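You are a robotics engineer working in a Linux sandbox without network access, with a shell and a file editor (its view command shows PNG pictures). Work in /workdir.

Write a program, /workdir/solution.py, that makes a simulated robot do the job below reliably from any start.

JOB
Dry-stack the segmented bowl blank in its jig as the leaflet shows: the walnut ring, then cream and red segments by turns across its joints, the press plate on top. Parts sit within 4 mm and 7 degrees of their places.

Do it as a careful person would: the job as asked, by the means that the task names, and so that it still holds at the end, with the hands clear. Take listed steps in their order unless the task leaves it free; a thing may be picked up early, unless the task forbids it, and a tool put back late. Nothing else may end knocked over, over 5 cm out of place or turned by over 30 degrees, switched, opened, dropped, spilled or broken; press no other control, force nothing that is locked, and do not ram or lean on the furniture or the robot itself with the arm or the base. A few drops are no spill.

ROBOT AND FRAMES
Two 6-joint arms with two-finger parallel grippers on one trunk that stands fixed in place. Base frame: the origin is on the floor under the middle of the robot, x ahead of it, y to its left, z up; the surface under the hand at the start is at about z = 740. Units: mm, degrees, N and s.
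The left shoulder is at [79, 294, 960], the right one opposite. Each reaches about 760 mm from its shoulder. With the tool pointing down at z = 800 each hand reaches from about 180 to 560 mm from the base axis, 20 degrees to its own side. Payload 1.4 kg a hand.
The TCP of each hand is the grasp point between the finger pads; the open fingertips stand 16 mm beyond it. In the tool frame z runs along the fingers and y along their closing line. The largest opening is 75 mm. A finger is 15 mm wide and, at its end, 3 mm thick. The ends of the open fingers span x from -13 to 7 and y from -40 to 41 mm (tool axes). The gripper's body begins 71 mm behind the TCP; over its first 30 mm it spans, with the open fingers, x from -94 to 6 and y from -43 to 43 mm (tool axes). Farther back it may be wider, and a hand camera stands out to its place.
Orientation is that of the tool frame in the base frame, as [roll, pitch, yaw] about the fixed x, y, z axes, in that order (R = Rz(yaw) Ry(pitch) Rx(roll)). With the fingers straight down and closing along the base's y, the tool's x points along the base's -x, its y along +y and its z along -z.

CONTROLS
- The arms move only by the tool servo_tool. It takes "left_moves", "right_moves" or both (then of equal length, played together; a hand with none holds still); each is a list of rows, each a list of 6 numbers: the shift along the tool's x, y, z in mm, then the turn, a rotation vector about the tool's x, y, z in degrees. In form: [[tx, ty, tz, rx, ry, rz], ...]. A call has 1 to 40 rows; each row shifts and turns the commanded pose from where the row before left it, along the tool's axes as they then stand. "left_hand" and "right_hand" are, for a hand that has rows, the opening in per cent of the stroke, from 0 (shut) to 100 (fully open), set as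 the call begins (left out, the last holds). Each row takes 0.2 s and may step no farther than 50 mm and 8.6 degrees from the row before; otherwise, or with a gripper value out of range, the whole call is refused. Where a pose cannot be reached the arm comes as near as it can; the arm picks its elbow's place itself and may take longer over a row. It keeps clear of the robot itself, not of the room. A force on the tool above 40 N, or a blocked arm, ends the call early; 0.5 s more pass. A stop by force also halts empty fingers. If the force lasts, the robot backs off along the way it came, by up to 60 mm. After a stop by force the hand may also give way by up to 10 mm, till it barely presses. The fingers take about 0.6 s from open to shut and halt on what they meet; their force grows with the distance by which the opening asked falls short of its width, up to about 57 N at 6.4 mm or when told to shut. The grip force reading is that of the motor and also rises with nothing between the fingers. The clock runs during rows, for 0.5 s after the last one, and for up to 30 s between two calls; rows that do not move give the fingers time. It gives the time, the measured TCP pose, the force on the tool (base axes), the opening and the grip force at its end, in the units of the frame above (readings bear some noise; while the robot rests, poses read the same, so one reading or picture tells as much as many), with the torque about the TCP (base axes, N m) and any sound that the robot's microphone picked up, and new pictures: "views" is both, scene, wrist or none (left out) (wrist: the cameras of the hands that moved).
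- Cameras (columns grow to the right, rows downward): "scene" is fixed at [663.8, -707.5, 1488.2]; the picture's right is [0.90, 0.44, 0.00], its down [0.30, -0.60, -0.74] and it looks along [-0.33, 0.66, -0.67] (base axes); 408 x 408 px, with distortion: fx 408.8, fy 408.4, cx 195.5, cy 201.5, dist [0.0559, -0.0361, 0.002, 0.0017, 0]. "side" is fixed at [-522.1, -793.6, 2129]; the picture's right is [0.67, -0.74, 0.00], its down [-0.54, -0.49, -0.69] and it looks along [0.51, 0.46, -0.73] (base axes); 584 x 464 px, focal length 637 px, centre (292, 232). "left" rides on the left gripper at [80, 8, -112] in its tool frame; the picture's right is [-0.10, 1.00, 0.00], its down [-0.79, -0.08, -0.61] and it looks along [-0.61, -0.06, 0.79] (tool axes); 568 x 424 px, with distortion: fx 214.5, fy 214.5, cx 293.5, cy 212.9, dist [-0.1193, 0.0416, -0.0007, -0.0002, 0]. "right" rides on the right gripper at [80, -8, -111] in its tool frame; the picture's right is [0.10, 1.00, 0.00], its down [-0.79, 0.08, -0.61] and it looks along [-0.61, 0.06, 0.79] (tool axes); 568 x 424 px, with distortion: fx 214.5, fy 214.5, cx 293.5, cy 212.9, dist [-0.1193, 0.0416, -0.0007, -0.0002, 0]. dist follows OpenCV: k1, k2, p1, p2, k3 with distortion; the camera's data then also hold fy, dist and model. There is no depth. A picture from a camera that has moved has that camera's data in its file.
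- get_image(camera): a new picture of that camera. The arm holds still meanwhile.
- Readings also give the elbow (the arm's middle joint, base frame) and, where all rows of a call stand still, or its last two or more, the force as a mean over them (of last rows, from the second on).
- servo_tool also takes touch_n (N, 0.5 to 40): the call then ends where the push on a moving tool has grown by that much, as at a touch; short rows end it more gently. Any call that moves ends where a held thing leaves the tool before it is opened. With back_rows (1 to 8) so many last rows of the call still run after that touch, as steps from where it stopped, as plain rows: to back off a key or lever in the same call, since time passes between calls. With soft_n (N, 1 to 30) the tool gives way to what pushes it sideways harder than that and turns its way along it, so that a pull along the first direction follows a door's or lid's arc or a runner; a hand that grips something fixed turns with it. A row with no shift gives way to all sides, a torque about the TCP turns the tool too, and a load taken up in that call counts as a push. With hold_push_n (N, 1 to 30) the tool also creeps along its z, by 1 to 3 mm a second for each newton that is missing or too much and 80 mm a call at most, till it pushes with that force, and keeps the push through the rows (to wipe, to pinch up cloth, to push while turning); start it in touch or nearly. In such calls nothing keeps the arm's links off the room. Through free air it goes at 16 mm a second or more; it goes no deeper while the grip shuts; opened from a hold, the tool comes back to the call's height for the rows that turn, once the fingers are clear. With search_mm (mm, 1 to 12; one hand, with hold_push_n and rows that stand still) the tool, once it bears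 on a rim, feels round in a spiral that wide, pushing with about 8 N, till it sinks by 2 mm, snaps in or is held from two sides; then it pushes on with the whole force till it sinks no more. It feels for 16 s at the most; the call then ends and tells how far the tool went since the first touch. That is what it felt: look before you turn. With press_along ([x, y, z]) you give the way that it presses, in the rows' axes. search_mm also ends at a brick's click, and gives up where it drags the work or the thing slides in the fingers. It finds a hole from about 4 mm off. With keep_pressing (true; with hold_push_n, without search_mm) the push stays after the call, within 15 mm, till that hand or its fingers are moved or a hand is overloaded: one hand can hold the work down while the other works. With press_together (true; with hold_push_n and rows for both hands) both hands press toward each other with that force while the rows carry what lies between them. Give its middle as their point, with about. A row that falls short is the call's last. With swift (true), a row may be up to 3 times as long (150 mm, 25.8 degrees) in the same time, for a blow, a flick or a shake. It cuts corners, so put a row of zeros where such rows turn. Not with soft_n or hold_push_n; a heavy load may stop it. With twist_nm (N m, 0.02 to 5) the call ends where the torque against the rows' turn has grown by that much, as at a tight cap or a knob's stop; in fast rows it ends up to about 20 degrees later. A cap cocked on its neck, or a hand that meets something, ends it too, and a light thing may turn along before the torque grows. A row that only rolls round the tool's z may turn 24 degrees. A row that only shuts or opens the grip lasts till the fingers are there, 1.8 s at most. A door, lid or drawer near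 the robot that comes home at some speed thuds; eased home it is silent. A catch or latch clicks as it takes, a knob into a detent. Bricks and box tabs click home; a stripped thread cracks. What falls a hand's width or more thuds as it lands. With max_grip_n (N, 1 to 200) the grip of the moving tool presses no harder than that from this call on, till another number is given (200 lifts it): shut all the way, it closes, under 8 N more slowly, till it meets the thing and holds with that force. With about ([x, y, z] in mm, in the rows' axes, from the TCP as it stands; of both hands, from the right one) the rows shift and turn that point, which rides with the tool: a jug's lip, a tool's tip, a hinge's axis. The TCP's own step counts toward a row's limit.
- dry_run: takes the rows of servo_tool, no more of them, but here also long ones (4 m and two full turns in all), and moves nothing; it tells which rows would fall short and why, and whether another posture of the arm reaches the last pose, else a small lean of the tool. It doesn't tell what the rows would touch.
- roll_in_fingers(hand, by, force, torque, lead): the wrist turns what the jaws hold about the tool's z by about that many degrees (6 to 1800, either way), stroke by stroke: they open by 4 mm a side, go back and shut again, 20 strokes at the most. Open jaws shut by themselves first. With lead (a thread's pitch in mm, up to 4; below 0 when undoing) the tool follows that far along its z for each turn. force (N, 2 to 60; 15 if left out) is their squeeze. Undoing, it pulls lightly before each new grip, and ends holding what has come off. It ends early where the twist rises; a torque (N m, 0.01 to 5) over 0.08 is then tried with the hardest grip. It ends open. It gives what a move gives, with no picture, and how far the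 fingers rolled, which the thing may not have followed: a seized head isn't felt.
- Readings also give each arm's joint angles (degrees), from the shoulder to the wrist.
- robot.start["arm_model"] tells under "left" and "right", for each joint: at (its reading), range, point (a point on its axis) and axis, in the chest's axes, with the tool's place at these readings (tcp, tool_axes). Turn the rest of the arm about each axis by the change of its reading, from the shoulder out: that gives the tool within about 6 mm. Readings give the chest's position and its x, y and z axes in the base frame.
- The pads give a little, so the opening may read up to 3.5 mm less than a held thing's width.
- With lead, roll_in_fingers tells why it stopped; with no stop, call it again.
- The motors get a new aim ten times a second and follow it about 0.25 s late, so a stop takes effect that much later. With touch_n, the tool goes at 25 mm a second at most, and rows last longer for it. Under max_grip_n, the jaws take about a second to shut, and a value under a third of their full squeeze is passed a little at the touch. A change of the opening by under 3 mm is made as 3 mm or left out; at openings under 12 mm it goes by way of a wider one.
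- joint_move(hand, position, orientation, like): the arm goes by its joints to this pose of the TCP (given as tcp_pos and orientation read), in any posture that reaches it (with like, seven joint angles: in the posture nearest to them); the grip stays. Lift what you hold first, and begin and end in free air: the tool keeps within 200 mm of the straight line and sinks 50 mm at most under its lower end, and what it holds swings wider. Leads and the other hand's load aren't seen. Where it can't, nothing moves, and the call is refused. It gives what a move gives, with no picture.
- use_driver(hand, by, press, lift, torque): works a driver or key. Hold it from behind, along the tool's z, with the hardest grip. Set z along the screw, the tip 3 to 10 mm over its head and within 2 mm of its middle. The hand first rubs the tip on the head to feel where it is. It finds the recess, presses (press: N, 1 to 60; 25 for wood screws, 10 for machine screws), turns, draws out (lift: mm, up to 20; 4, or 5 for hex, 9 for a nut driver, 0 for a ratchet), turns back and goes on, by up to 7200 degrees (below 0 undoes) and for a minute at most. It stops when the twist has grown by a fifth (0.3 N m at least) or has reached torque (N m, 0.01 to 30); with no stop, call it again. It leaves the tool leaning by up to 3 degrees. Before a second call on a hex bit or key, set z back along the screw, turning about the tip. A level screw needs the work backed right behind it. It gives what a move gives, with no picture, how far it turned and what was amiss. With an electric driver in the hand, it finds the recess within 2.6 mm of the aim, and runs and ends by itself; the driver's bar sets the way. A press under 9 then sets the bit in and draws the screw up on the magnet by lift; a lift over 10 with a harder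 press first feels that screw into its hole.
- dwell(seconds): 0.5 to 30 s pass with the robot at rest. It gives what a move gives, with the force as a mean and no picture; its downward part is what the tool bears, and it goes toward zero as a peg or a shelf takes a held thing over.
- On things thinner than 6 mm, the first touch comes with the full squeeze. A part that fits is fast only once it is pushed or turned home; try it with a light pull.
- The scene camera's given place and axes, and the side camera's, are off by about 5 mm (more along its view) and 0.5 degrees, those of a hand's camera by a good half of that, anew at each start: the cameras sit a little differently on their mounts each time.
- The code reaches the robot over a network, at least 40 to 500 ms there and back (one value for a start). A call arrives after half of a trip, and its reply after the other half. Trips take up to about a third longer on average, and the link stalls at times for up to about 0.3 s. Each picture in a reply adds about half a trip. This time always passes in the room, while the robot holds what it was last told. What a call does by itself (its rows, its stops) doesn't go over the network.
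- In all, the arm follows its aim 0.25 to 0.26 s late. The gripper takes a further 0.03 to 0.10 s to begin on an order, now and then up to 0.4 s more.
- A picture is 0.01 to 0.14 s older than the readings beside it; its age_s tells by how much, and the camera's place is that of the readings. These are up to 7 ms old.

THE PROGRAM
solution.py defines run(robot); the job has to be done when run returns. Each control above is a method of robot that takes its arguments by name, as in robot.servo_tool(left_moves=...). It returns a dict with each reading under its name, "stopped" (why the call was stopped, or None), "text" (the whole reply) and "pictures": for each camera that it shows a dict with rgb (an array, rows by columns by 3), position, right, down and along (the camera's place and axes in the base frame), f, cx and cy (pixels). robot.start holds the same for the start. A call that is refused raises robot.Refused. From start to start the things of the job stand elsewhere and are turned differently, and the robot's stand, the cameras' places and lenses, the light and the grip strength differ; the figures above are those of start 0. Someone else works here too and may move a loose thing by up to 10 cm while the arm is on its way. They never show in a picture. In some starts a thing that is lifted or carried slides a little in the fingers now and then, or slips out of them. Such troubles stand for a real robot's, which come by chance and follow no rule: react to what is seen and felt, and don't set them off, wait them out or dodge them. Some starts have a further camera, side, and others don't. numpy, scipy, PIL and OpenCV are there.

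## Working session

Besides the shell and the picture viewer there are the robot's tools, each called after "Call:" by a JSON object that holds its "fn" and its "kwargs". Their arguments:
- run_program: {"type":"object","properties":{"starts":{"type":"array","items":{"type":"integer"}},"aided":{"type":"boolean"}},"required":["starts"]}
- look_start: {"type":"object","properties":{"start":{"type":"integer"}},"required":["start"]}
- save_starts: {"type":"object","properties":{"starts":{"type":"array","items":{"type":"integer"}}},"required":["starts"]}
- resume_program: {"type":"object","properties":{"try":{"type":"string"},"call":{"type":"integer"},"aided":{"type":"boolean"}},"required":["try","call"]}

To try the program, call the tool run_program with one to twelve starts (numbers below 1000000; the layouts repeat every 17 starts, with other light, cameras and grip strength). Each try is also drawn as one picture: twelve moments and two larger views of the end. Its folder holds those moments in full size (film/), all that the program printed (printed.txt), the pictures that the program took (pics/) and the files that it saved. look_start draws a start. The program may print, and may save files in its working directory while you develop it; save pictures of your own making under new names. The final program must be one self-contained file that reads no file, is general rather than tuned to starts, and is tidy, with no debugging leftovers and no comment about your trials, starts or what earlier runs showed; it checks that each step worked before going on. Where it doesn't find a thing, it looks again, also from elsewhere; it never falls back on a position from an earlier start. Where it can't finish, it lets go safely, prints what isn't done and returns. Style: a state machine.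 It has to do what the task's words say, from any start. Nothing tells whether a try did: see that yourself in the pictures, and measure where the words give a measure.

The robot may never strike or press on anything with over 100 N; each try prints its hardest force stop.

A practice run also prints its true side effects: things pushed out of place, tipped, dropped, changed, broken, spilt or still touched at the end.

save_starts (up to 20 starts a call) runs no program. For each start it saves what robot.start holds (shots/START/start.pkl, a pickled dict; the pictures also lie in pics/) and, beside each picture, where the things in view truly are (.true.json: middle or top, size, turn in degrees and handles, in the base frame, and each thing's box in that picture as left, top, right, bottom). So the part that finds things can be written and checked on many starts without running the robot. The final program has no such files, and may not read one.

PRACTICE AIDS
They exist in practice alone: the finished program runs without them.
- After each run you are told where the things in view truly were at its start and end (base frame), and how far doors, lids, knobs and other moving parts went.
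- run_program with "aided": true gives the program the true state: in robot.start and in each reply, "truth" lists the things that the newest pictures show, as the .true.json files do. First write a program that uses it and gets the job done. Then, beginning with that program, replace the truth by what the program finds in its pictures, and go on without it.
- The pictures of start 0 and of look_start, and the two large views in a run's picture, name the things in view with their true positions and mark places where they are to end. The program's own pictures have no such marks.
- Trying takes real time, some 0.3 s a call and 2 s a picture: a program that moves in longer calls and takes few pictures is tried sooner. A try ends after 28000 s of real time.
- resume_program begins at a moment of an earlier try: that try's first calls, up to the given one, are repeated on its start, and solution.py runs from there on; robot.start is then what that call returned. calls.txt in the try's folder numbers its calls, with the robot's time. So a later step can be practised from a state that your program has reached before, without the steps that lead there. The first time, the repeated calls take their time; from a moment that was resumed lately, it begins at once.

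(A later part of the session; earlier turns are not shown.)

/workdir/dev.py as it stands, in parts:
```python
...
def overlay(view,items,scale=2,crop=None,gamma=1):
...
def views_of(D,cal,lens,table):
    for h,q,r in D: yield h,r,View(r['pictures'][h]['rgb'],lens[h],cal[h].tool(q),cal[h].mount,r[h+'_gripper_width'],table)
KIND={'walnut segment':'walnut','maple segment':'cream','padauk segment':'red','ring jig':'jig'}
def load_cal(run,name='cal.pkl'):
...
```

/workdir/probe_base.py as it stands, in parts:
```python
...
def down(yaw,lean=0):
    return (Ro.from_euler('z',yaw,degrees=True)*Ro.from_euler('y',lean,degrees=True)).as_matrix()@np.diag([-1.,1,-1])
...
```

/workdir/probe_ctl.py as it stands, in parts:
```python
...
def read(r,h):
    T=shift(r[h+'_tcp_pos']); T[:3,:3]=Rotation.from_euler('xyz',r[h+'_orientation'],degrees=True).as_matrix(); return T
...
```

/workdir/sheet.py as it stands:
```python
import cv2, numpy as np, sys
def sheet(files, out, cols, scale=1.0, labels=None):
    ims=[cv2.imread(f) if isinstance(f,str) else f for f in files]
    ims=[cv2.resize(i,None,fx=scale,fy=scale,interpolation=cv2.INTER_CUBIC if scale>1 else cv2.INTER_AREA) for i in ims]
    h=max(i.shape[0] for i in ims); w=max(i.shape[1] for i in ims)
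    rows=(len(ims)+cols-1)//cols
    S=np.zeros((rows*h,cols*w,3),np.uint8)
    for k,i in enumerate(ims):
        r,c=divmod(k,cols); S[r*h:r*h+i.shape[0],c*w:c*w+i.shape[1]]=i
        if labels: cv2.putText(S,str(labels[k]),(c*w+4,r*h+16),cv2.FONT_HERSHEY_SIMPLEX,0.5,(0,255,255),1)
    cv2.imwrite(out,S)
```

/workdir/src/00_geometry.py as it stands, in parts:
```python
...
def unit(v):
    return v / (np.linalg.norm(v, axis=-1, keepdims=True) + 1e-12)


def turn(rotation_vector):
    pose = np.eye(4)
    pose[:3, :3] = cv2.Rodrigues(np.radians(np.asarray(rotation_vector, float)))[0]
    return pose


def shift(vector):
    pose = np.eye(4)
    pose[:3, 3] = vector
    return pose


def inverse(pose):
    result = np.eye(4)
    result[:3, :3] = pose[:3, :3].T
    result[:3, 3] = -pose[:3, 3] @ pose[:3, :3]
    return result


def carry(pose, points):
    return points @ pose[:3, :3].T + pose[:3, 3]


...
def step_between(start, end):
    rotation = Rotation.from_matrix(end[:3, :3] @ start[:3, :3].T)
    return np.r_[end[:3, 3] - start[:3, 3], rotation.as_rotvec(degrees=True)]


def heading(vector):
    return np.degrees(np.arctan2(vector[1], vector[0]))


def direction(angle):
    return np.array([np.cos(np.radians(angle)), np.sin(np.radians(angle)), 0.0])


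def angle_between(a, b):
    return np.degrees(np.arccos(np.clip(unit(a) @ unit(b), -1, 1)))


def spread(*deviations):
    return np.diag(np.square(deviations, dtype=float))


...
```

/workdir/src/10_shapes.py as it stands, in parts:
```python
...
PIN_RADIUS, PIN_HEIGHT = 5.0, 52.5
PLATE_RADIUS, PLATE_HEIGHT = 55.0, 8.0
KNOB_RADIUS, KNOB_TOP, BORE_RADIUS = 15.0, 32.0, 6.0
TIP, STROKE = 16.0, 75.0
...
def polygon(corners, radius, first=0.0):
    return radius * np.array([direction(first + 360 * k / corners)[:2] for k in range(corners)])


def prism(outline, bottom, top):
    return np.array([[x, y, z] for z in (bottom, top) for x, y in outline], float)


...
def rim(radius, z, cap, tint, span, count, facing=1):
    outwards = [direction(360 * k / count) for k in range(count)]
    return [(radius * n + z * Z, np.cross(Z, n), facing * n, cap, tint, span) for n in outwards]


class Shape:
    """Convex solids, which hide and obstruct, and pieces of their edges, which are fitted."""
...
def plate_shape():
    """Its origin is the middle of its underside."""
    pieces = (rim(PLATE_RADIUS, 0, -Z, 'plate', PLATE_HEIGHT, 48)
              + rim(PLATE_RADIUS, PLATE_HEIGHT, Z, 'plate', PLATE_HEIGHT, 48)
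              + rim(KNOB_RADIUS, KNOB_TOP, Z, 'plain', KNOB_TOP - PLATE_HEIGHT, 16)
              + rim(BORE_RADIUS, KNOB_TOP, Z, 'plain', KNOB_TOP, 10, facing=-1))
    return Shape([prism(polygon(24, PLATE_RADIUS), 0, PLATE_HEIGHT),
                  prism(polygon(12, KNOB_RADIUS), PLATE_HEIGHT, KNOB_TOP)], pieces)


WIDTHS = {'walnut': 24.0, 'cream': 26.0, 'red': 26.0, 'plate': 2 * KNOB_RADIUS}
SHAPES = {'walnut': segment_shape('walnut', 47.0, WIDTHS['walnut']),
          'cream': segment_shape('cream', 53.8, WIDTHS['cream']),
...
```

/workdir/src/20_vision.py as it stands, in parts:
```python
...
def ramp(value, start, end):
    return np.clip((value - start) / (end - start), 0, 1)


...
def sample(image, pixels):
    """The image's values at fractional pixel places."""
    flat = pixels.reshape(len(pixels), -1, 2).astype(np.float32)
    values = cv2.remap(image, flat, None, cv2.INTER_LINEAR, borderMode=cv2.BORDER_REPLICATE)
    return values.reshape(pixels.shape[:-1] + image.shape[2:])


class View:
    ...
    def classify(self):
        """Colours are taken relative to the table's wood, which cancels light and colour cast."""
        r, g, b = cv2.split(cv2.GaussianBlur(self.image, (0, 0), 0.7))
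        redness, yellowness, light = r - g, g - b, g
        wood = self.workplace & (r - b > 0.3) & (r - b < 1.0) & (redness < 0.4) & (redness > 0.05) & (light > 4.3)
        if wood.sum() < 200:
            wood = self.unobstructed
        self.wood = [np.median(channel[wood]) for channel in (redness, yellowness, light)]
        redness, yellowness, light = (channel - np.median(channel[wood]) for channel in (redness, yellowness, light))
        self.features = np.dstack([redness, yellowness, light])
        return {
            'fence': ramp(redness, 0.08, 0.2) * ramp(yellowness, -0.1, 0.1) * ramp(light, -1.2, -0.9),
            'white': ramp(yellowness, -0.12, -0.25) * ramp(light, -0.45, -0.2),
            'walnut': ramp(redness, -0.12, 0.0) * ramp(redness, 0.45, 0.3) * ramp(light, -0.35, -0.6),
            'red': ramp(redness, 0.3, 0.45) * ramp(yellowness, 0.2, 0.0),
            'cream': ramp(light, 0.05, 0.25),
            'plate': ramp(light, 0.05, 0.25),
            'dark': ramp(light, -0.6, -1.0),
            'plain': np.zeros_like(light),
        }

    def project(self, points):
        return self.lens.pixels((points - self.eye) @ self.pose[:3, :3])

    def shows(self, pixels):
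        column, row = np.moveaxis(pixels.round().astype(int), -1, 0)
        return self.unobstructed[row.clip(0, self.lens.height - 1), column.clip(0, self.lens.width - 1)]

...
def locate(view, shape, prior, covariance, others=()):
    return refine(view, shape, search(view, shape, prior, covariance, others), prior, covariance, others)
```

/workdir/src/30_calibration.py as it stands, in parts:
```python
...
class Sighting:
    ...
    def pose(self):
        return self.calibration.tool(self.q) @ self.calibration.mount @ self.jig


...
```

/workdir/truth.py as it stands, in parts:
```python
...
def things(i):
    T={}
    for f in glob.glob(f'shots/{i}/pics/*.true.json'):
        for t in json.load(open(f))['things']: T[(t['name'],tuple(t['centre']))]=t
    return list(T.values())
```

```bash
cd /workdir; cat dev.py probe_ctl.py
```

```text
import glob, pickle, sys, time
exec(''.join(open(f).read() for f in sorted(glob.glob('/workdir/src/*.py'))))
from sheet import sheet
np.set_printoptions(precision=2,suppress=True,linewidth=200)
def rpose(r,h):
    T=shift(r[h+'_tcp_pos']); T[:3,:3]=Rotation.from_euler('xyz',r[h+'_orientation'],degrees=True).as_matrix(); return T
def cpose(p):
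    T=shift(p['position']); T[:3,:3]=Rotation.from_matrix(np.array([p['right'],p['down'],p['along']]).T).as_matrix(); return T
def overlay(view,items,scale=2,crop=None,gamma=1):
    im=(np.exp(view.image)-12).clip(0,255)[...,::-1]; im=(255*(im/255)**gamma).astype(np.uint8)
    o=np.zeros(2)
    if crop is not None:
        c,r=crop; o=np.clip(np.array(c).round().astype(int)-r,0,[im.shape[1]-2*r,im.shape[0]-2*r]); im=im[o[1]:o[1]+2*r,o[0]:o[0]+2*r]
    im=cv2.resize(im,None,fx=scale,fy=scale,interpolation=cv2.INTER_CUBIC)
    for it in items:
        shape,pose=it[:2]; col=it[2] if len(it)>2 else (0,255,0)
        O=Outline(view,shape,pose,it[3] if len(it)>3 else ())
        for u,t in zip(O.pixels,O.along):
            a,b=[tuple((((u+s*t-o+.5)*scale-.5)*16).astype(int)) for s in(-1.2,1.2)]
            cv2.line(im,a,b,col,1,cv2.LINE_AA,4)
    return im
def load_run(run,use=None,verbose=False):
    """calibrated views of a probe log"""
    L=[l for l in pickle.load(open(f'runs/{run}/log.pkl','rb')) if l[4]['pictures']]; lens={}; cal={}; S=[]; D=[]; n={'left':0,'right':0}
    for l in L:
        h=l[0]; r=l[4]; p=r['pictures'][h]; T=rpose(r,h); side=1 if h=='left' else -1
        if h not in lens:
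            lens[h]=Lens(p); ms=[inverse(rpose(m[4],h))@cpose(m[4]['pictures'][h]) for m in L if m[0]==h]
            cal[h]=Calibration(side,moved(ms[0],np.mean([step_between(ms[0],m) for m in ms],0)))
        q=backward(side,T); D.append((h,q,r)); n[h]+=1
        v=View(p['rgb'],lens[h],cal[h].tool(q),cal[h].mount,r[h+'_gripper_width'],740)
        J=[t for t in r['truth'] if t['name']=='ring jig']
        if not J or (use and n[h]>use): continue
        f=locate(v,SHAPES['jig'],shift([*J[0]['centre'][:2],765.5])@turn(J[0]['yaw']*Z),spread(15,15,8,3,3,5))
        if f.count>90 and f.support>.85: S.append(Sighting(cal[h],q,v,f)); S[-1].truth=J[0]
    t0=time.time(); table=calibrate([cal['left'],cal['right']],S)
    if verbose:
        print(run,len(S),'table',round(table,1),'t',round(time.time()-t0,1))
        for h in cal:
            E=np.array([step_between(shift([*s.truth['centre'][:2],table+JIG_HEIGHT])@turn(s.truth['yaw']*Z),s.pose) for s in S if s.calibration is cal[h]])
            print('  ',h[0],cal[h].values,'\n       err mean',E.mean(0),'sd',E.std(0))
    return D,cal,lens,table
def views_of(D,cal,lens,table):
    for h,q,r in D: yield h,r,View(r['pictures'][h]['rgb'],lens[h],cal[h].tool(q),cal[h].mount,r[h+'_gripper_width'],table)
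KIND={'walnut segment':'walnut','maple segment':'cream','padauk segment':'red','ring jig':'jig'}
def load_cal(run,name='cal.pkl'):
    L=[l for l in pickle.load(open(f'runs/{run}/log.pkl','rb')) if l[4]['pictures']]
    C,table=pickle.load(open(f'runs/{run}/{name}','rb')); cal={};lens={};D=[]
    for l in L:
        h=l[0]; r=l[4]; side=1 if h=='left' else -1
        if h not in lens: lens[h]=Lens(r['pictures'][h]); cal[h]=Calibration(side,C[h][1]); cal[h].adopt(C[h][0])
        D.append((h,backward(side,rpose(r,h)),r))
    return D,cal,lens,table
import pickle
np.set_printoptions(precision=2,suppress=True,linewidth=200)
LOG=[]
BAND=np.array([.3,1.2,.75,.6,.6,.55]); KICK=np.array([.6,1.7,.8,.7,.95,.8]); GAIN=np.array([.3,.4,.4,.39,.4,.34])
def read(r,h):
    T=shift(r[h+'_tcp_pos']); T[:3,:3]=Rotation.from_euler('xyz',r[h+'_orientation'],degrees=True).as_matrix(); return T
class Arm:
    def __init__(s,robot,h):
        s.robot=robot;s.h=h;s.side=1 if h=='left' else -1; s.pose=s.aim=read(robot.start,h); s.q=backward(s.side,s.pose); s.extra=np.zeros((6,2))
    def take(s,r):
        s.pose=read(r,s.h); s.q=backward(s.side,s.pose); s.r=r
        if r['stopped']: print('STOP',r['stopped'])
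    def play(s,path,**kw):
        rows=[]
        for q in path:
            T=forward(s.side,q); d=inverse(s.aim)@T; rows.append([float(x) for x in step_between(np.eye(4),d)]); s.aim=T
        for i in range(0,len(rows),40): s.take(s.robot.servo_tool(**{s.h+'_moves':rows[i:i+40]},**kw))
    def jm(s,T):
        s.take(s.robot.joint_move(hand=s.h,position=[float(x) for x in T[:3,3]],orientation=[float(x) for x in Rotation.from_matrix(T[:3,:3]).as_euler('xyz',degrees=True)])); s.aim=T
    def band(s):
        b=BAND.copy(); r=np.hypot(*(s.pose[:2,3]-arm_base(s.side)[:2])); b[1]=.35+.11*(r*.0215); return b
    def glide(s,T,step=20,hold=2,tag='glide',**kw):
        q0=s.q.copy(); d=step_between(s.pose,T); n=int(np.ceil(max(np.linalg.norm(d[:3])/step,np.linalg.norm(d[3:])/5,1)))
        Q=np.array([q0]+[backward(s.side,moved(s.pose,d*i/n)) for i in range(1,n+1)])
        dq=np.diff(Q,axis=0); lead=s.band()*np.clip(dq*n/.3,-1,1)
        path=list(Q[1:]+lead); path+=[path[-1]]*hold+[Q[-1]]
        s.play(path,**kw); LOG.append((s.h,tag,q0,Q[-1]-q0,lead[-1],s.q-q0,step_between(T,s.pose),s.r['time_s'],n))
    def jac(s):
        T=forward(s.side,s.q); return np.array([step_between(T,forward(s.side,s.q+e*.01))/.01 for e in np.eye(6)]).T
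    def settle(s,T,tol=.6,tolz=1.2,tag='s'):
        for it in range(10):
            e=step_between(s.pose,T)
            if np.hypot(*e[:2])<tol and abs(e[2])<tolz and np.linalg.norm(e[3:])<1.5: break
            J=s.jac(); W=np.array([1/tol,1/tol,1/tolz,1.,1,1.5]); best=None
            for use in itertools.product((0,1),repeat=6):
                u=np.flatnonzero(use)
                if not len(u): continue
                A=J[:,u]*W[:,None]; x=np.linalg.lstsq(A,e*W,rcond=None)[0]
                c=np.sum((A@x-e*W)**2)+np.sum((A*np.array([.1,.2,.25,.1,.07,.07])[u])**2)+np.sum((A*x*.15)**2)
                if best is None or c<best[0]: best=(c,u,x)
            dq=np.zeros(6); dq[best[1]]=best[2]; sg=np.sign(dq); k=(dq>0).astype(int)
            kick=KICK.copy(); kick[1]=s.band()[1]+.45
            amp=sg*(kick+s.extra[np.arange(6),k])+dq/GAIN
            q0=s.q.copy(); s.play([q0+np.clip(amp,-5,5),q0+dq]); got=s.q-q0
            miss=(dq-got)*sg; s.extra[np.arange(6),k]+=np.where(np.abs(got)<.06,np.abs(sg)*.15,np.clip(.3*miss/GAIN,-.2,.2))
            LOG.append((s.h,'pulse',q0,dq,amp,got,step_between(T,s.pose),s.r['time_s'],it))
        LOG.append((s.h,tag,s.q,0,0,0,step_between(T,s.pose),s.r['time_s'],it))
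def run(robot):
    rng=np.random.default_rng(int(abs(robot.start['left_tcp_pos'][1])*10))
    L=Arm(robot,'left');R=Arm(robot,'right'); PIC=[]
    for A in(L,R):
        for k in range(7):
            az=rng.uniform(-30,5)*A.side; r=rng.uniform(280,440); p=arm_base(A.side)+r*direction(az); p[2]=945
            T=hand_pose(p,az+rng.uniform(-90,90),rng.uniform(-20,0)*(k%2))
            A.jm(shift([0,0,10])@T)
            T=shift([0,0,-45])@T; A.glide(T,tag='g45'); A.settle(T,1.5,2,'s45')
            T=shift([0,0,-18])@T; A.glide(T,9,tag='g18'); A.settle(T,.8,1.5,'s18')
            T=T@shift([0,8*rng.choice([-1,1]),0]); A.glide(T,4,tag='g8'); A.settle(T,.6,1.5,'s8')
            T=shift([0,0,-6])@T; A.glide(T,3,tag='g6'); A.settle(T,.6,1.2,'s6')
            T=shift([0,0,25])@T; A.glide(T,12,tag='up25')
        A.jm(hand_pose([280,350*A.side,1000],0))
    L.jm(hand_pose([380,130,960],0))
    for p,rl,y in(([380,-40,1060],-50,0),([330,-40,1040],-60,0),([330,-40,1050],-55,-30)):
        T=shift(p)@turn(-rl*X)@turn(y*Z)@FINGERS_DOWN
        try: R.jm(T)
        except robot.Refused as e: print(e); continue
        for w in(100,0):
            L.take(robot.servo_tool(left_moves=[[0]*6]*4,left_hand=w)); PIC.append((L.r,robot.get_image(camera='right')))
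    pickle.dump((LOG,PIC),open('log.pkl','wb'))
    print('\n'*3+' '*3000)
```

View /workdir/start0/pics/000_left.png

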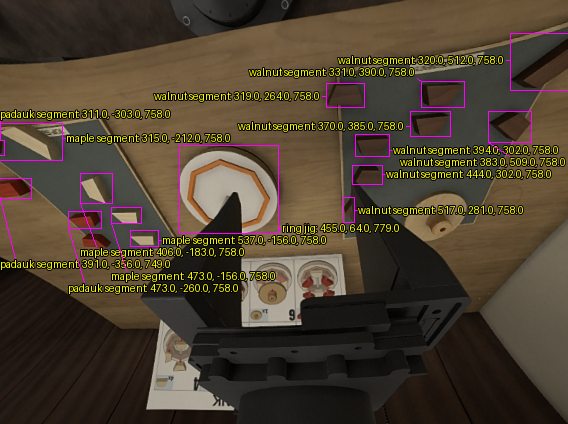

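```bash
cd /workdir; ls shots/3 shots/3/pics; cat sheet.py truth.py; ls runs/008_start7 ; ls runs/008_start7/pics | head -50; python -c "
import json
t=json.load(open('shots/3/pics/000_scene.true.json')); print(json.dumps(t)[:900])"
```

```text
shots/3:
pics
start.pkl

shots/3/pics:
000_left.json
000_left.png
000_left.true.json
000_right.json
000_right.png
000_right.true.json
000_scene.json
000_scene.png
000_scene.true.json
000_side.json
000_side.png
000_side.true.json
import cv2, numpy as np, sys
def sheet(files, out, cols, scale=1.0, labels=None):
    ims=[cv2.imread(f) if isinstance(f,str) else f for f in files]
    ims=[cv2.resize(i,None,fx=scale,fy=scale,interpolation=cv2.INTER_CUBIC if scale>1 else cv2.INTER_AREA) for i in ims]
    h=max(i.shape[0] for i in ims); w=max(i.shape[1] for i in ims)
    rows=(len(ims)+cols-1)//cols
    S=np.zeros((rows*h,cols*w,3),np.uint8)
    for k,i in enumerate(ims):
        r,c=divmod(k,cols); S[r*h:r*h+i.shape[0],c*w:c*w+i.shape[1]]=i
        if labels: cv2.putText(S,str(labels[k]),(c*w+4,r*h+16),cv2.FONT_HERSHEY_SIMPLEX,0.5,(0,255,255),1)
    cv2.imwrite(out,S)
import json,glob
def things(i):
    T={}
    for f in glob.glob(f'shots/{i}/pics/*.true.json'):
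        for t in json.load(open(f))['things']: T[(t['name'],tuple(t['centre']))]=t
    return list(T.values())
cal.pkl
calls.txt
film
film.png
log.pkl
obs.pkl
pics
printed.txt
solution.py
000_left.json
000_left.png
000_right.json
000_right.png
000_scene.json
000_scene.png
000_side.json
000_side.png
002_left.json
002_left.png
003_left.json
003_left.png
005_left.json
005_left.png
009_left.json
009_left.png
010_left.json
010_left.png
012_left.json
012_left.png
013_left.json
013_left.png
015_left.json
015_left.png
016_left.json
016_left.png
018_left.json
018_left.png
020_left.json
020_left.png
022_left.json
022_left.png
023_left.json
023_left.png
026_right.json
026_right.png
028_right.json
028_right.png
029_right.json
029_right.png
033_right.json
033_right.png
034_right.json
034_right.png
036_right.json
036_right.png
037_right.json
037_right.png
039_right.json
039_right.png
{"time_s": 0.0, "things": [{"name": "ring jig", "centre": [342.0, 136.0, 779.0], "size": [170.0, 170.0, 78.0], "yaw": 27.0, "tilt": 0, "foot_top_z": [740.0, 818.0], "box": [178, 192, 210, 236]}, {"name": "walnut segment", "centre": [203.0, 318.0, 758.0], "size": [47.0, 24.0, 18.0], "yaw": -55.0, "tilt": 0, "foot_top_z": [749.0, 767.0], "box": [137, 192, 144, 201]}, {"name": "walnut segment", "centre": [236.0, 452.0, 758.0], "size": [47.0, 24.0, 18.0], "yaw": 67.0, "tilt": 0, "foot_top_z": [749.0, 767.0], "box": [122, 164, 131, 177]}, {"name": "walnut segment", "centre": [223.0, 552.0, 758.0], "size": [47.0, 24.0, 18.0], "yaw": 37.0, "tilt": 0, "foot_top_z": [749.0, 767.0]}, {"name": "walnut segment", "centre": [291.0, 341.0, 758.0], "size": [47.0, 24.0, 18.0], "yaw": -97.0, "tilt": 0, "foot_top_z": [749.0, 767.0], "box": [151, 177, 162, 190]}, {"name": "walnut segment", "centre": [295.0,
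```

```bash
cd /workdir; python - <<'E'
import re
s=open('src/10_shapes.py').read()
s=s.replace("""PLATE_RADIUS, PLATE_HEIGHT = 55.0, 8.0
KNOB_RADIUS, KNOB_TOP, BORE_RADIUS = 15.0, 32.0, 6.0""","""PLATE_RADIUS, PLATE_HEIGHT = 60.0, 12.0
KNOB_RADIUS, KNOB_SHOULDER, KNOB_TOP, BORE_RADIUS = 18.4, 39.0, 42.0, 5.0""")
a=s.index("    pieces = (rim(PLATE_RADIUS, 0, -Z"); b=s.index("    return Shape([prism(polygon(24, PLATE_RADIUS)")
s=s[:a]+"""    pieces = (rim(PLATE_RADIUS, PLATE_HEIGHT, Z, 'plate', 100, 64)
              + rim(KNOB_RADIUS, PLATE_HEIGHT, -Z, 'plain', 100, 16)
              + rim(KNOB_RADIUS, KNOB_SHOULDER, Z, 'plain', 100, 16)
              + rim(BORE_RADIUS, KNOB_TOP, Z, 'plain', 100, 10, facing=-1))
"""+s[b:]
s=s.replace("'walnut', 47.0,","'walnut', 47.3,").replace("53.8","54.1")
open('src/10_shapes.py','w').write(s)
E
cat > tint0.py <<'E'
from dev import *
import collections
F=collections.defaultdict(list)
PL={1:(488,455),4:(496,429),7:(504,502),9:(411,499),10:(524,363),11:(545,501),13:(601,374),14:(496,415)}
for st in PL:
    D,cal,lens,table=load_cal(f'008_start{st}')
    for h,r,v in views_of(D,cal,lens,table):
        def add(name,P):
            px=v.project(P); ok=v.shows(px)&((P-v.eye)@v.pose[:3,2]>50)
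            if ok.sum()>=max(1,len(P)//2): F[name].append(np.r_[np.median(sample(v.features,px[ok]),0),st])
        for t in r['truth']:
            k=KIND.get(t['name'])
            if k=='jig':
                J=shift([*t['centre'][:2],765.5])@turn(t['yaw']*Z)
                add('white',carry(J,np.array([40*direction(a) for a in range(0,360,45)])))
                add('fence',carry(J,np.array([63*direction(a)+5*Z for a in range(0,360,45)])))
                add('table',carry(J,np.array([140*direction(a)-25*Z for a in range(150,230,20)])))
            elif k and t['tilt']<3:
                T=shift(t['centre'])@turn((t['yaw']+180)*Z); w=WIDTHS[k]/2
                if np.linalg.norm(T[:3,3]-v.eye)>330: continue
                add(k+' top',carry(T,np.array([[x,0,9] for x in(-6,0,6)])))
                e=carry(inverse(T),v.eye)
                for s in(1,-1):
                    if s*unit(e)[1]>.45: add(k+' side',carry(T,np.array([[x,s*w,0] for x in(-5,0,5)])))
                if t['centre'][2]>756: add('tray',carry(T,np.array([[0,s*30,-9] for s in (1,-1)]+[[s*38,0,-9] for s in (1,-1)])))
        add('plate',np.array([[*PL[st],761]+40*direction(a) for a in range(0,360,45)]))
for k in sorted(F):
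    a=np.array(F[k]); print(f'{k:12s}',len(a),*[np.percentile(a[:,i],[2,10,50,90,98]) for i in range(3)])
E
python tint0.py
```

```text
cream side   26 [-0.09 -0.08 -0.07 -0.04  0.01] [-0.09 -0.08 -0.06 -0.04  0.02] [-0.65 -0.48 -0.33 -0.17 -0.15]
cream top    93 [-0.17 -0.13 -0.1  -0.08 -0.07] [-0.17 -0.15 -0.11 -0.09 -0.08] [0.12 0.28 0.48 0.59 0.68]
fence        134 [0.07 0.15 0.26 0.3  0.32] [0.   0.09 0.26 0.38 0.43] [-0.21 -0.13  0.07  0.23  0.3 ]
plate        90 [-0.05 -0.04 -0.03 -0.02 -0.01] [-0.05 -0.05 -0.03 -0.01 -0.  ] [-0.02  0.13  0.33  0.44  0.48]
red side     9 [0.54 0.58 0.62 0.66 0.67] [-0.05 -0.02  0.03  0.09  0.14] [-1.6  -1.55 -1.29 -1.11 -1.1 ]
red top      46 [0.41 0.45 0.57 0.61 0.64] [-0.18 -0.16 -0.1  -0.04 -0.01] [-0.72 -0.62 -0.46 -0.33 -0.25]
table        123 [-0.21 -0.17 -0.    0.01  0.02] [-0.24 -0.19  0.    0.02  0.03] [-0.3  -0.2   0.05  0.18  0.29]
tray         418 [-0.23 -0.23 -0.21 -0.12 -0.07] [-0.26 -0.25 -0.24 -0.14 -0.11] [-0.57 -0.42 -0.25 -0.09 -0.01]
walnut side  51 [0.   0.05 0.1  0.13 0.15] [-0.08 -0.07 -0.03  0.01  0.05] [-1.58 -1.5  -1.27 -1.09 -1.  ]
walnut top   236 [0.02 0.03 0.07 0.1  0.11] [-0.17 -0.16 -0.12 -0.07 -0.05] [-0.82 -0.65 -0.41 -0.23 -0.1 ]
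white        136 [-0.21 -0.18 -0.16 -0.14 -0.14] [-0.33 -0.28 -0.25 -0.24 -0.23] [0.2  0.27 0.55 0.65 0.74]
```

```bash
cd /workdir; python - <<'E'
s=open('src/20_vision.py').read()
a=s.index("        return {\n            'fence'"); b=s.index("    def project(self")
s=s[:a]+"""        return {
            'fence': ramp(redness, 0.08, 0.2) * ramp(yellowness, 0.02, 0.15) * ramp(light, -1.0, -0.7),
            'white': ramp(yellowness, -0.14, -0.21) * ramp(light, 0.0, 0.2),
            'tray': ramp(redness, -0.12, -0.18) * ramp(light, 0.2, 0.0) * ramp(light, -1.2, -0.9),
            'walnut': ramp(redness, -0.08, -0.02) * ramp(redness, 0.35, 0.25) * ramp(light, 0.2, 0.0)
            * np.maximum(ramp(redness - yellowness, 0.06, 0.14), ramp(light, -0.7, -1.0)),
            'red': ramp(redness, 0.25, 0.4) * ramp(redness - yellowness, 0.2, 0.4),
            'cream': ramp(light, 0.0, 0.25) * ramp(redness + yellowness, -0.08, -0.15)
            * ramp(redness + yellowness, -0.38, -0.31),
            'plate': ramp(light, -0.05, 0.3) * ramp(redness + yellowness, -0.22, -0.14),
            'plain': np.zeros_like(light),
        }

"""+s[b:]
open('src/20_vision.py','w').write(s)
E
cat > tint1.py <<'E'
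from dev import *
ims=[]
COL={'fence':(0,140,255),'white':(255,255,255),'tray':(90,60,0),'walnut':(0,200,0),'red':(0,0,255),'cream':(255,0,255)}
for st,h0,idx in ((7,'left',6),(7,'right',6),(11,'right',7)):
    D,cal,lens,table=load_cal(f'008_start{st}')
    d=[x for x in D if x[0]==h0][idx]
    h,r,v=next(views_of([d],cal,lens,table))
    o=sum(v.tints[k][...,None]*np.array(c) for k,c in COL.items())*v.unobstructed[...,None]
    ims+=[overlay(v,[],1)[:330],o.clip(0,255).astype(np.uint8)[:330]]
sheet(ims,'v/t.png',2)
E
python tint1.py && echo ok
```

```text
ok
```

View /workdir/v/t.png

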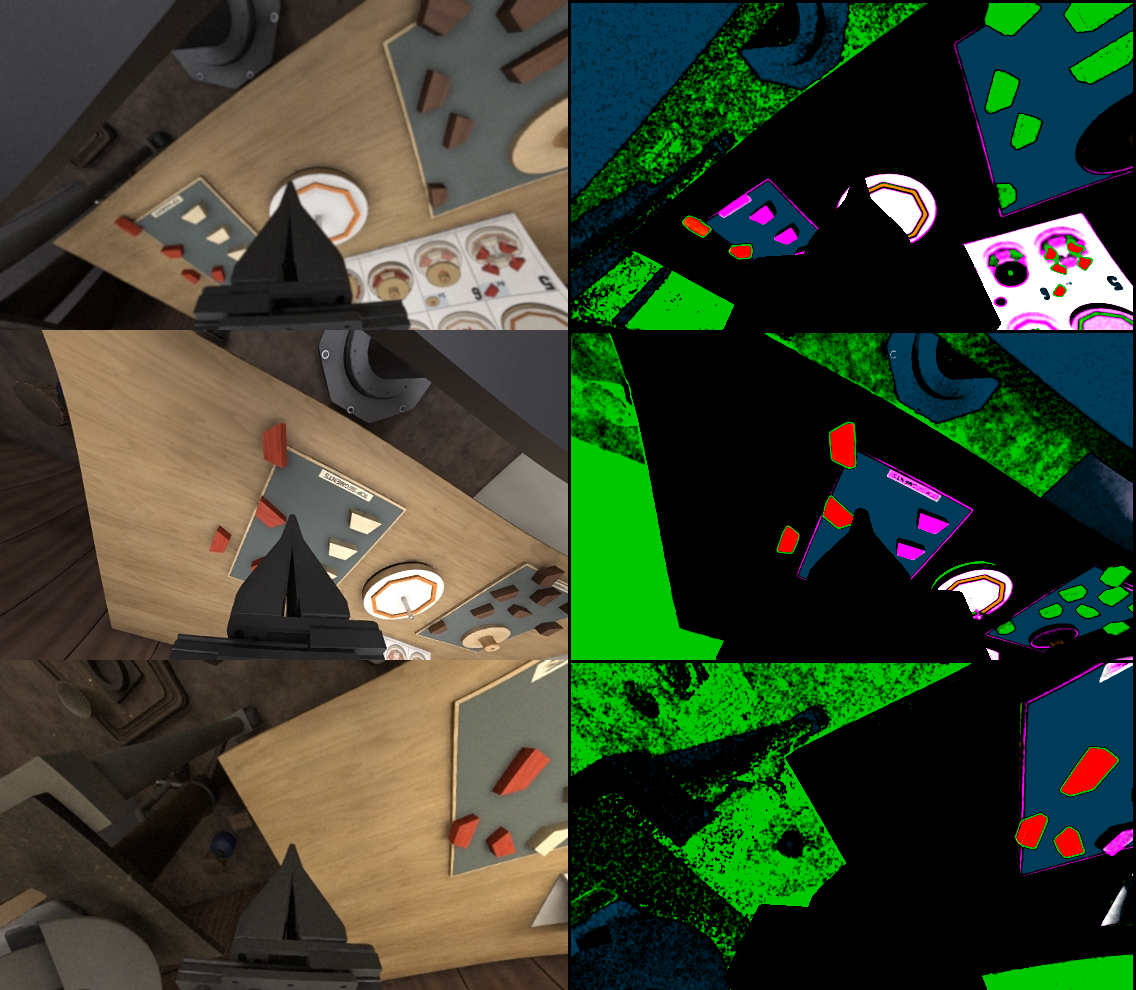

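```bash
cd /workdir; cat > src/25_finding.py <<'E'


# ------------------------------------------------------------ finding things

class Thing:
    def __init__(self, kind, pose, merit=0.0, shape=None):
        self.kind, self.pose, self.merit = kind, pose, merit
        self.shape = shape or SHAPES[kind]
        self.margin = 0.5

    @property
    def position(self):
        return self.pose[:3, 3]

    @property
    def bottom(self):
        return carry(self.pose, self.shape.corners)[:, 2].min()

    def distance(self, points):
        return self.shape.distance(carry(inverse(self.pose), points))


def silhouette(view, things):
    mask = np.zeros(view.unobstructed.shape, np.uint8)
    for thing in things:
        for solid in thing.shape.solids:
            corners = carry(thing.pose, solid)
            if ((corners - view.eye) @ view.pose[:3, 2]).min() > 10:
                cv2.fillConvexPoly(mask, cv2.convexHull((16 * view.project(corners)).astype(np.int32)), 1, shift=4)
    return mask


def disc(radius):
    return cv2.getStructuringElement(cv2.MORPH_ELLIPSE, (2 * radius + 1,) * 2)


def resting_turns():
    """The ways in which a segment may lie, and how unusual each is."""
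    flat = [(np.eye(4), 0.0)]
    propped = [(turn(tilt * direction(axis)), 0.25) for tilt in (17, 30) for axis in range(0, 360, 45)]
    upright = [(turn(90 * X), 0.25), (turn(-90 * X), 0.25), (turn(90 * X) @ turn(112.5 * Z), 0.35)]
    turns = [(turn(yaw * Z) @ rest, oddness) for rest, oddness in flat + propped + upright for yaw in range(0, 360, 10)]
    return tuple(np.array(column) for column in zip(*turns))


RESTING_TURNS, ODDNESS = resting_turns()
COMPASS = np.array([direction(angle)[:2] for angle in range(0, 360, 15)])
SEGMENT_FACES = np.array([[0, 1, 2, 3], [4, 5, 6, 7], [0, 1, 4, 5], [2, 3, 6, 7], [0, 3, 4, 7], [1, 2, 5, 6]])


def face_up(pose):
    """The same lie of a segment, told so that its z does not point down."""
    return pose if pose[2, 2] >= 0 else pose @ turn(180 * Y)


def likely_poses(view, kind, rays, height):
    """The poses of a segment whose outlines best match that of a patch of colour."""
    sight = unit(unit(rays).mean(0))
    centre = view.eye + sight * (height - view.eye[2]) / sight[2]
    across = unit(np.cross(sight, view.pose[:3, 1]))
    screen = np.array([across, np.cross(sight, across)])

    def extents(lines):
        flat = lines @ screen.T * (np.linalg.norm(centre - view.eye) / (lines @ sight))[..., None]
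        return (flat @ COMPASS.T).max(-2)

    corners = np.einsum('bij,cj->bci', RESTING_TURNS[:, :3, :3], SHAPES[kind].corners)
    if kind == 'cream':  # only its upper face stands out from the table's colour
        top = SEGMENT_FACES[corners[:, SEGMENT_FACES, 2].mean(-1).argmax(-1)]
        corners = np.take_along_axis(corners, top[..., None], 1)
    miss = extents(rays) - extents(centre + corners - view.eye)
    offsets = 2 * miss @ COMPASS / len(COMPASS)
    miss -= offsets @ COMPASS.T
    cost = np.hypot(miss.std(1), 0.35 * miss.mean(1)) + ODDNESS
    poses = []
    for best in np.argsort(cost)[:60]:
        line = centre + offsets[best] @ screen - view.eye
        pose = shift(view.eye + line * (height - view.eye[2]) / line[2]) @ RESTING_TURNS[best]
        if cost[best] < min(3.2, cost.min() + 1.0) and all(
                np.linalg.norm(step_between(other, pose)[3:]) > 25 for other in poses):
            poses.append(pose)
    return poses[:4]


def merit(view, kind, fit, others):
    """How well a fitted segment explains the picture: by its edges and by its colour."""
    body = silhouette(view, [Thing(kind, fit.pose)])
    open_to_view = view.unobstructed & (silhouette(view, others) == 0)
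    inside = (cv2.erode(body, disc(1)) > 0) & open_to_view
    around = (cv2.dilate(body, disc(4)) > cv2.dilate(body, disc(1))) & open_to_view
    if kind == 'cream':
        faces = carry(fit.pose, SHAPES[kind].corners)[SEGMENT_FACES]
        top = Thing(kind, np.eye(4), shape=Flat(faces[faces[..., 2].mean(1).argmax()]))
        inside &= cv2.erode(silhouette(view, [top]), disc(1)) > 0
    if inside.sum() < 20 or not around.any():
        return 0.0
    return fit.support * (view.tints[kind][inside].mean() - 0.5 * view.tints[kind][around].mean())


class Flat:
    def __init__(self, corners):
        self.solids = [corners]


def find_segments(view, kind, known=(), near=None, within=np.inf):
    """The segments of one kind that a view shows, but for the known things."""
    mask = (view.tints[kind] > 0.5) & view.workplace
    mask &= cv2.dilate(silhouette(view, [thing for thing in known if thing.kind == kind]), disc(2)) == 0
    mask = cv2.morphologyEx(mask.astype(np.uint8), cv2.MORPH_OPEN, disc(2))
    found = []
    for contour in cv2.findContours(mask, cv2.RETR_EXTERNAL, cv2.CHAIN_APPROX_SIMPLE)[0]:
        column, row = contour[:, 0].T
        if cv2.contourArea(contour) < 50 or (near is not None and np.linalg.norm(
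                view.ground[row, column, :2] - near[:2], axis=1).min() > within):
            continue
        rays = view.lens.rays[row, column] @ view.pose[:3, :3].T
        candidates = []
        for pose in likely_poses(view, kind, rays, view.table + 16):
            sight = (pose[:3, 3] - view.eye) / (pose[2, 3] - view.eye[2])
            doubt = spread(2, 2, 1, 5, 5, 6)
            doubt[:3, :3] += 5 ** 2 * np.outer(sight, sight)
            fit = locate(view, SHAPES[kind], pose, doubt, known)
            candidates.append(Thing(kind, face_up(fit.pose), merit(view, kind, fit, known)))
            candidates[-1].fit=fit
        if candidates:
            found.append(max(candidates, key=lambda thing: thing.merit))
    return found
E
cat > find0.py <<'E'
from dev import *
import sys
rows=[]
for st in map(int,sys.argv[1:]):
    D,cal,lens,table=load_cal(f'008_start{st}')
    n={'left':0,'right':0}; TT={}
    for h,q,r in D:
        for t in r['truth']:
            if t['name']!='ring jig': TT[tuple(t['centre'])]=t
    for h,r,v in views_of(D,cal,lens,table):
        n[h]+=1
        if n[h]<=5: continue
        for kind in('walnut','cream','red'):
            t0=time.time(); F=find_segments(v,kind); dt=time.time()-t0
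            for f in F:
                c=[t for t in TT.values() if KIND[t['name']]==kind]; t=min(c,key=lambda t:np.linalg.norm(t['centre']-f.position))
                e=f.position-t['centre']; tilt=angle_between(f.pose[:3,2],Z); ey=(heading(f.pose[:3,0])-t['yaw'])%360-180
                rows.append((st,h,n[h],kind,f.merit,f.fit.support,f.fit.count,np.linalg.norm(f.position-v.eye),f.position,e,ey,tilt,t['tilt'],tuple(t['centre']),dt/len(F)))
pickle.dump(rows,open(f'/tmp/find_{sys.argv[1]}.pkl','wb'))
E
cat > find1.py <<'E'
import pickle,glob,numpy as np
np.set_printoptions(precision=0,suppress=True)
R=sum((pickle.load(open(f,'rb')) for f in glob.glob('/tmp/find_*.pkl')),[])
good=lambda r: np.linalg.norm(r[9])<10 and (abs(r[10])<12 or r[12]>60) and abs(r[11]-r[12])<10
for k in('walnut','cream','red'):
    G=[r for r in R if r[3]==k and good(r)]; print(k,len(G),'merit',np.round(np.percentile([r[4] for r in G],[2,10,50,90]),2).tolist(),'rms',np.sqrt(np.mean([r[9]**2 for r in G],0)).round(1).tolist(),'t',np.mean([r[14] for r in G]).round(2))
B=sorted([r for r in R if not good(r)],key=lambda r:-r[4]); print(len(B))
for r in B[:32]: print(*r[:4],'m%.2f s%.2f n%d d%d'%r[4:8],r[8],r[9],'yaw%.0f tilt%.0f/%.0f'%r[10:13])
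E
export OMP_NUM_THREADS=1; time (python find0.py 1 4 7 9 & python find0.py 10 11 13 14; wait); python find1.py
```

```text
walnut 304 merit [0.77, 0.87, 0.94, 0.98] rms [2.4, 2.4, 2.9] t 0.05
cream 140 merit [0.72, 0.83, 0.94, 0.99] rms [1.8, 2.4, 2.5] t 0.04
red 94 merit [0.84, 0.88, 0.94, 0.97] rms [1.9, 2.6, 3.0] t 0.05
606
13 right 10 cream m1.00 s1.00 n21 d218 [ 460. -205.  756.] [ 1.  1. -2.] yaw-2 tilt15/0
10 right 6 cream m0.99 s1.00 n21 d297 [ 410. -206.  754.] [ 1. -0. -4.] yaw2 tilt17/0
1 right 10 cream m0.99 s1.00 n21 d210 [ 424. -109.  756.] [ 1. -3. -2.] yaw-1 tilt13/0
1 right 6 cream m0.98 s1.00 n21 d314 [ 426. -103.  753.] [ 3.  3. -5.] yaw2 tilt27/0
10 right 6 red m0.98 s1.00 n28 d389 [ 539. -373.  753.] [98. 39.  4.] yaw-176 tilt2/0
13 right 6 cream m0.98 s1.00 n21 d285 [ 369. -233.  757.] [-0. -1. -1.] yaw1 tilt15/0
11 left 8 walnut m0.98 s1.00 n19 d315 [310. 333. 756.] [ 2.  3. -2.] yaw2 tilt30/0
14 right 8 red m0.97 s0.99 n21 d388 [ 464. -275.  757.] [ 3. -1. -1.] yaw-3 tilt28/0
1 right 7 cream m0.97 s1.00 n21 d323 [ 297. -135.  754.] [ 2.  4. -4.] yaw6 tilt28/0
1 right 10 red m0.97 s0.99 n30 d291 [ 471. -267.  755.] [ 43. -85.  -3.] yaw29 tilt1/0
4 right 7 red m0.97 s1.00 n21 d295 [ 258. -290.  757.] [-1.  2.  2.] yaw1 tilt6/20
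1 right 7 red m0.97 s1.00 n21 d386 [ 470. -264.  758.] [ 42. -82.   0.] yaw29 tilt27/0
10 right 7 red m0.97 s1.00 n28 d461 [ 543. -372.  751.] [102.  40.   2.] yaw-179 tilt3/0
14 left 7 red m0.97 s1.00 n24 d652 [ 275. -347.  755.] [-14.   4.  -0.] yaw-69 tilt28/20
11 right 6 red m0.97 s1.00 n20 d333 [ 512. -136.  755.] [50. 62. -3.] yaw36 tilt3/0
14 right 7 cream m0.97 s1.00 n21 d297 [ 281. -184.  755.] [ 1.  4. -3.] yaw5 tilt26/0
4 right 6 red m0.97 s1.00 n21 d290 [ 440. -232.  759.] [ 28. -59.   1.] yaw53 tilt30/0
11 right 9 red m0.97 s1.00 n26 d437 [ 513. -132.  752.] [51. 66. -6.] yaw36 tilt1/0
7 right 6 red m0.97 s1.00 n24 d330 [ 496. -253.  749.] [-15. -89.  -9.] yaw-147 tilt0/0
9 right 6 red m0.97 s1.00 n21 d291 [ 449. -186.  757.] [ 80. -31.  -1.] yaw-41 tilt30/0
1 right 9 red m0.97 s1.00 n24 d354 [ 470. -261.  757.] [ 42. -79.  -1.] yaw29 tilt1/0
4 left 8 walnut m0.97 s0.99 n19 d307 [277. 303. 755.] [ 3. -2. -3.] yaw-2 tilt29/0
4 right 8 red m0.97 s1.00 n21 d310 [ 260. -291.  753.] [ 1.  1. -2.] yaw3 tilt30/20
4 right 9 red m0.96 s1.00 n24 d361 [ 440. -229.  756.] [ 28. -56.  -2.] yaw49 tilt1/0
11 left 8 walnut m0.96 s1.00 n25 d324 [334. 444. 757.] [ 3.  2. -1.] yaw2 tilt10/0
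10 left 9 walnut m0.96 s1.00 n12 d317 [355. 298. 756.] [ 3. -2. -2.] yaw-4 tilt30/0
11 left 6 red m0.96 s1.00 n28 d485 [ 511. -139.  754.] [49. 59. -4.] yaw36 tilt1/0
13 right 11 cream m0.96 s1.00 n21 d231 [ 526. -207.  753.] [ 3. -1. -5.] yaw-6 tilt27/0
4 right 8 red m0.96 s1.00 n24 d399 [ 442. -232.  757.] [ 30. -59.  -1.] yaw49 tilt1/0
13 right 7 cream m0.96 s0.98 n21 d330 [ 374. -232.  753.] [ 5.  0. -5.] yaw0 tilt24/0
9 left 8 walnut m0.96 s0.99 n19 d310 [290. 451. 756.] [-0.  3. -2.] yaw4 tilt29/0
1 right 7 red m0.96 s1.00 n21 d327 [ 353. -180.  758.] [-1.  2. -0.] yaw-6 tilt16/0
real	0m34.795s
user	1m5.740s
sys	0m1.678s
```

```bash
cd /workdir; python - <<'E'
s=open('src/25_finding.py').read()
s=s.replace("    return fit.support * (view.tints[kind][inside].mean() - 0.5 * view.tints[kind][around].mean())",
"""    colour = view.tints[kind][inside].mean() - 0.5 * view.tints[kind][around].mean()
    return fit.support * colour - 0.08 * ramp(angle_between(face_up(fit.pose)[:3, 2], Z), 5, 12)""")
open('src/25_finding.py','w').write(s)
s=open('find1.py').read()
s=s.replace("B=sorted(","""MISS={1:(470,-263),4:(440,-231),7:(496,-253),9:(449,-186),10:(540,-372),11:(512,-136)}
R=[r for r in R if not(r[3]=='red' and np.linalg.norm(r[9])>40 and r[4]>.8) and r[7]<450]
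B=sorted(""")
open('find1.py','w').write(s)
E
export OMP_NUM_THREADS=1; (python find0.py 1 4 7 9 & python find0.py 10 11 13 14; wait); python find1.py
```

```text
walnut 323 merit [0.74, 0.85, 0.94, 0.98] rms [2.4, 2.4, 2.9] t 0.06
cream 144 merit [0.72, 0.82, 0.94, 0.99] rms [1.8, 2.4, 2.5] t 0.04
red 101 merit [0.72, 0.84, 0.93, 0.97] rms [1.9, 2.5, 3.0] t 0.05
349
4 right 7 red m0.96 s1.00 n21 d295 [ 258. -290.  757.] [-1.  2.  2.] yaw1 tilt6/20
13 left 8 walnut m0.93 s0.96 n27 d397 [422. 224. 751.] [ 7. -5. -7.] yaw-0 tilt3/0
13 right 11 red m0.92 s1.00 n24 d342 [ 463. -421.  742.] [-2. -8. -7.] yaw-0 tilt2/0
13 right 10 cream m0.92 s1.00 n21 d218 [ 460. -205.  756.] [ 1.  1. -2.] yaw-2 tilt15/0
10 right 6 cream m0.91 s1.00 n21 d297 [ 410. -206.  754.] [ 1. -0. -4.] yaw2 tilt17/0
1 right 10 cream m0.91 s1.00 n21 d210 [ 424. -109.  756.] [ 1. -3. -2.] yaw-1 tilt13/0
1 right 6 cream m0.90 s1.00 n21 d314 [ 426. -103.  753.] [ 3.  3. -5.] yaw2 tilt27/0
11 left 8 walnut m0.90 s1.00 n25 d324 [334. 444. 757.] [ 3.  2. -1.] yaw2 tilt10/0
7 left 10 walnut m0.90 s1.00 n22 d355 [528. 335. 749.] [11.  1. -9.] yaw-0 tilt3/0
13 right 6 cream m0.90 s1.00 n21 d285 [ 369. -233.  757.] [-0. -1. -1.] yaw1 tilt15/0
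7 left 8 walnut m0.89 s1.00 n22 d406 [399. 597. 750.] [ 8.  6. -8.] yaw-1 tilt3/0
13 left 7 walnut m0.89 s0.96 n25 d443 [554. 208. 751.] [ 7. -4. -7.] yaw-1 tilt2/0
14 right 7 cream m0.89 s1.00 n21 d297 [ 281. -184.  755.] [ 1.  4. -3.] yaw5 tilt26/0
4 right 8 red m0.89 s1.00 n21 d310 [ 260. -291.  753.] [ 1.  1. -2.] yaw3 tilt30/20
13 right 11 cream m0.88 s1.00 n21 d231 [ 526. -207.  753.] [ 3. -1. -5.] yaw-6 tilt27/0
14 right 6 cream m0.88 s0.98 n25 d317 [ 520. -168.  758.] [-0. -1.  0.] yaw-6 tilt10/0
13 right 7 cream m0.88 s0.98 n21 d330 [ 374. -232.  753.] [ 5.  0. -5.] yaw0 tilt24/0
9 left 8 walnut m0.88 s0.99 n19 d310 [290. 451. 756.] [-0.  3. -2.] yaw4 tilt29/0
1 right 7 red m0.88 s1.00 n21 d327 [ 353. -180.  758.] [-1.  2. -0.] yaw-6 tilt16/0
14 right 6 cream m0.87 s1.00 n21 d297 [ 460. -169.  753.] [ 4.  1. -5.] yaw6 tilt27/0
13 left 11 walnut m0.87 s0.98 n25 d225 [422. 342. 759.] [ 0. -1.  1.] yaw2 tilt12/0
11 left 8 walnut m0.87 s0.98 n19 d378 [399. 531. 758.] [ 4.  1. -0.] yaw7 tilt30/0
1 left 12 walnut m0.87 s0.98 n22 d240 [373. 481. 757.] [ 0. -0. -1.] yaw3 tilt12/0
9 right 7 red m0.87 s1.00 n28 d332 [ 370. -153.  755.] [ 1.  2. -3.] yaw-7 tilt15/0
1 left 7 walnut m0.87 s1.00 n15 d404 [376. 476. 756.] [ 3. -5. -2.] yaw-15 tilt31/0
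13 right 7 red m0.87 s1.00 n21 d324 [ 353. -310.  759.] [-1. -1.  1.] yaw2 tilt35/0
7 left 11 walnut m0.86 s0.93 n27 d380 [525. 325. 750.] [ 8. -9. -8.] yaw1 tilt2/0
11 left 7 walnut m0.86 s0.98 n19 d354 [390. 350. 759.] [ 3. -0.  1.] yaw4 tilt28/0
14 right 9 red m0.86 s0.98 n28 d334 [ 460. -273.  758.] [-1.  1.  0.] yaw3 tilt10/0
11 left 13 walnut m0.84 s0.98 n14 d311 [524. 344. 752.] [ 7. -0. -6.] yaw-125 tilt29/0
14 right 7 red m0.84 s0.94 n21 d359 [ 406. -337.  753.] [ 3. -4. -5.] yaw6 tilt34/0
14 right 9 red m0.83 s0.94 n21 d305 [ 402. -331.  754.] [-1.  2. -4.] yaw2 tilt28/0
```

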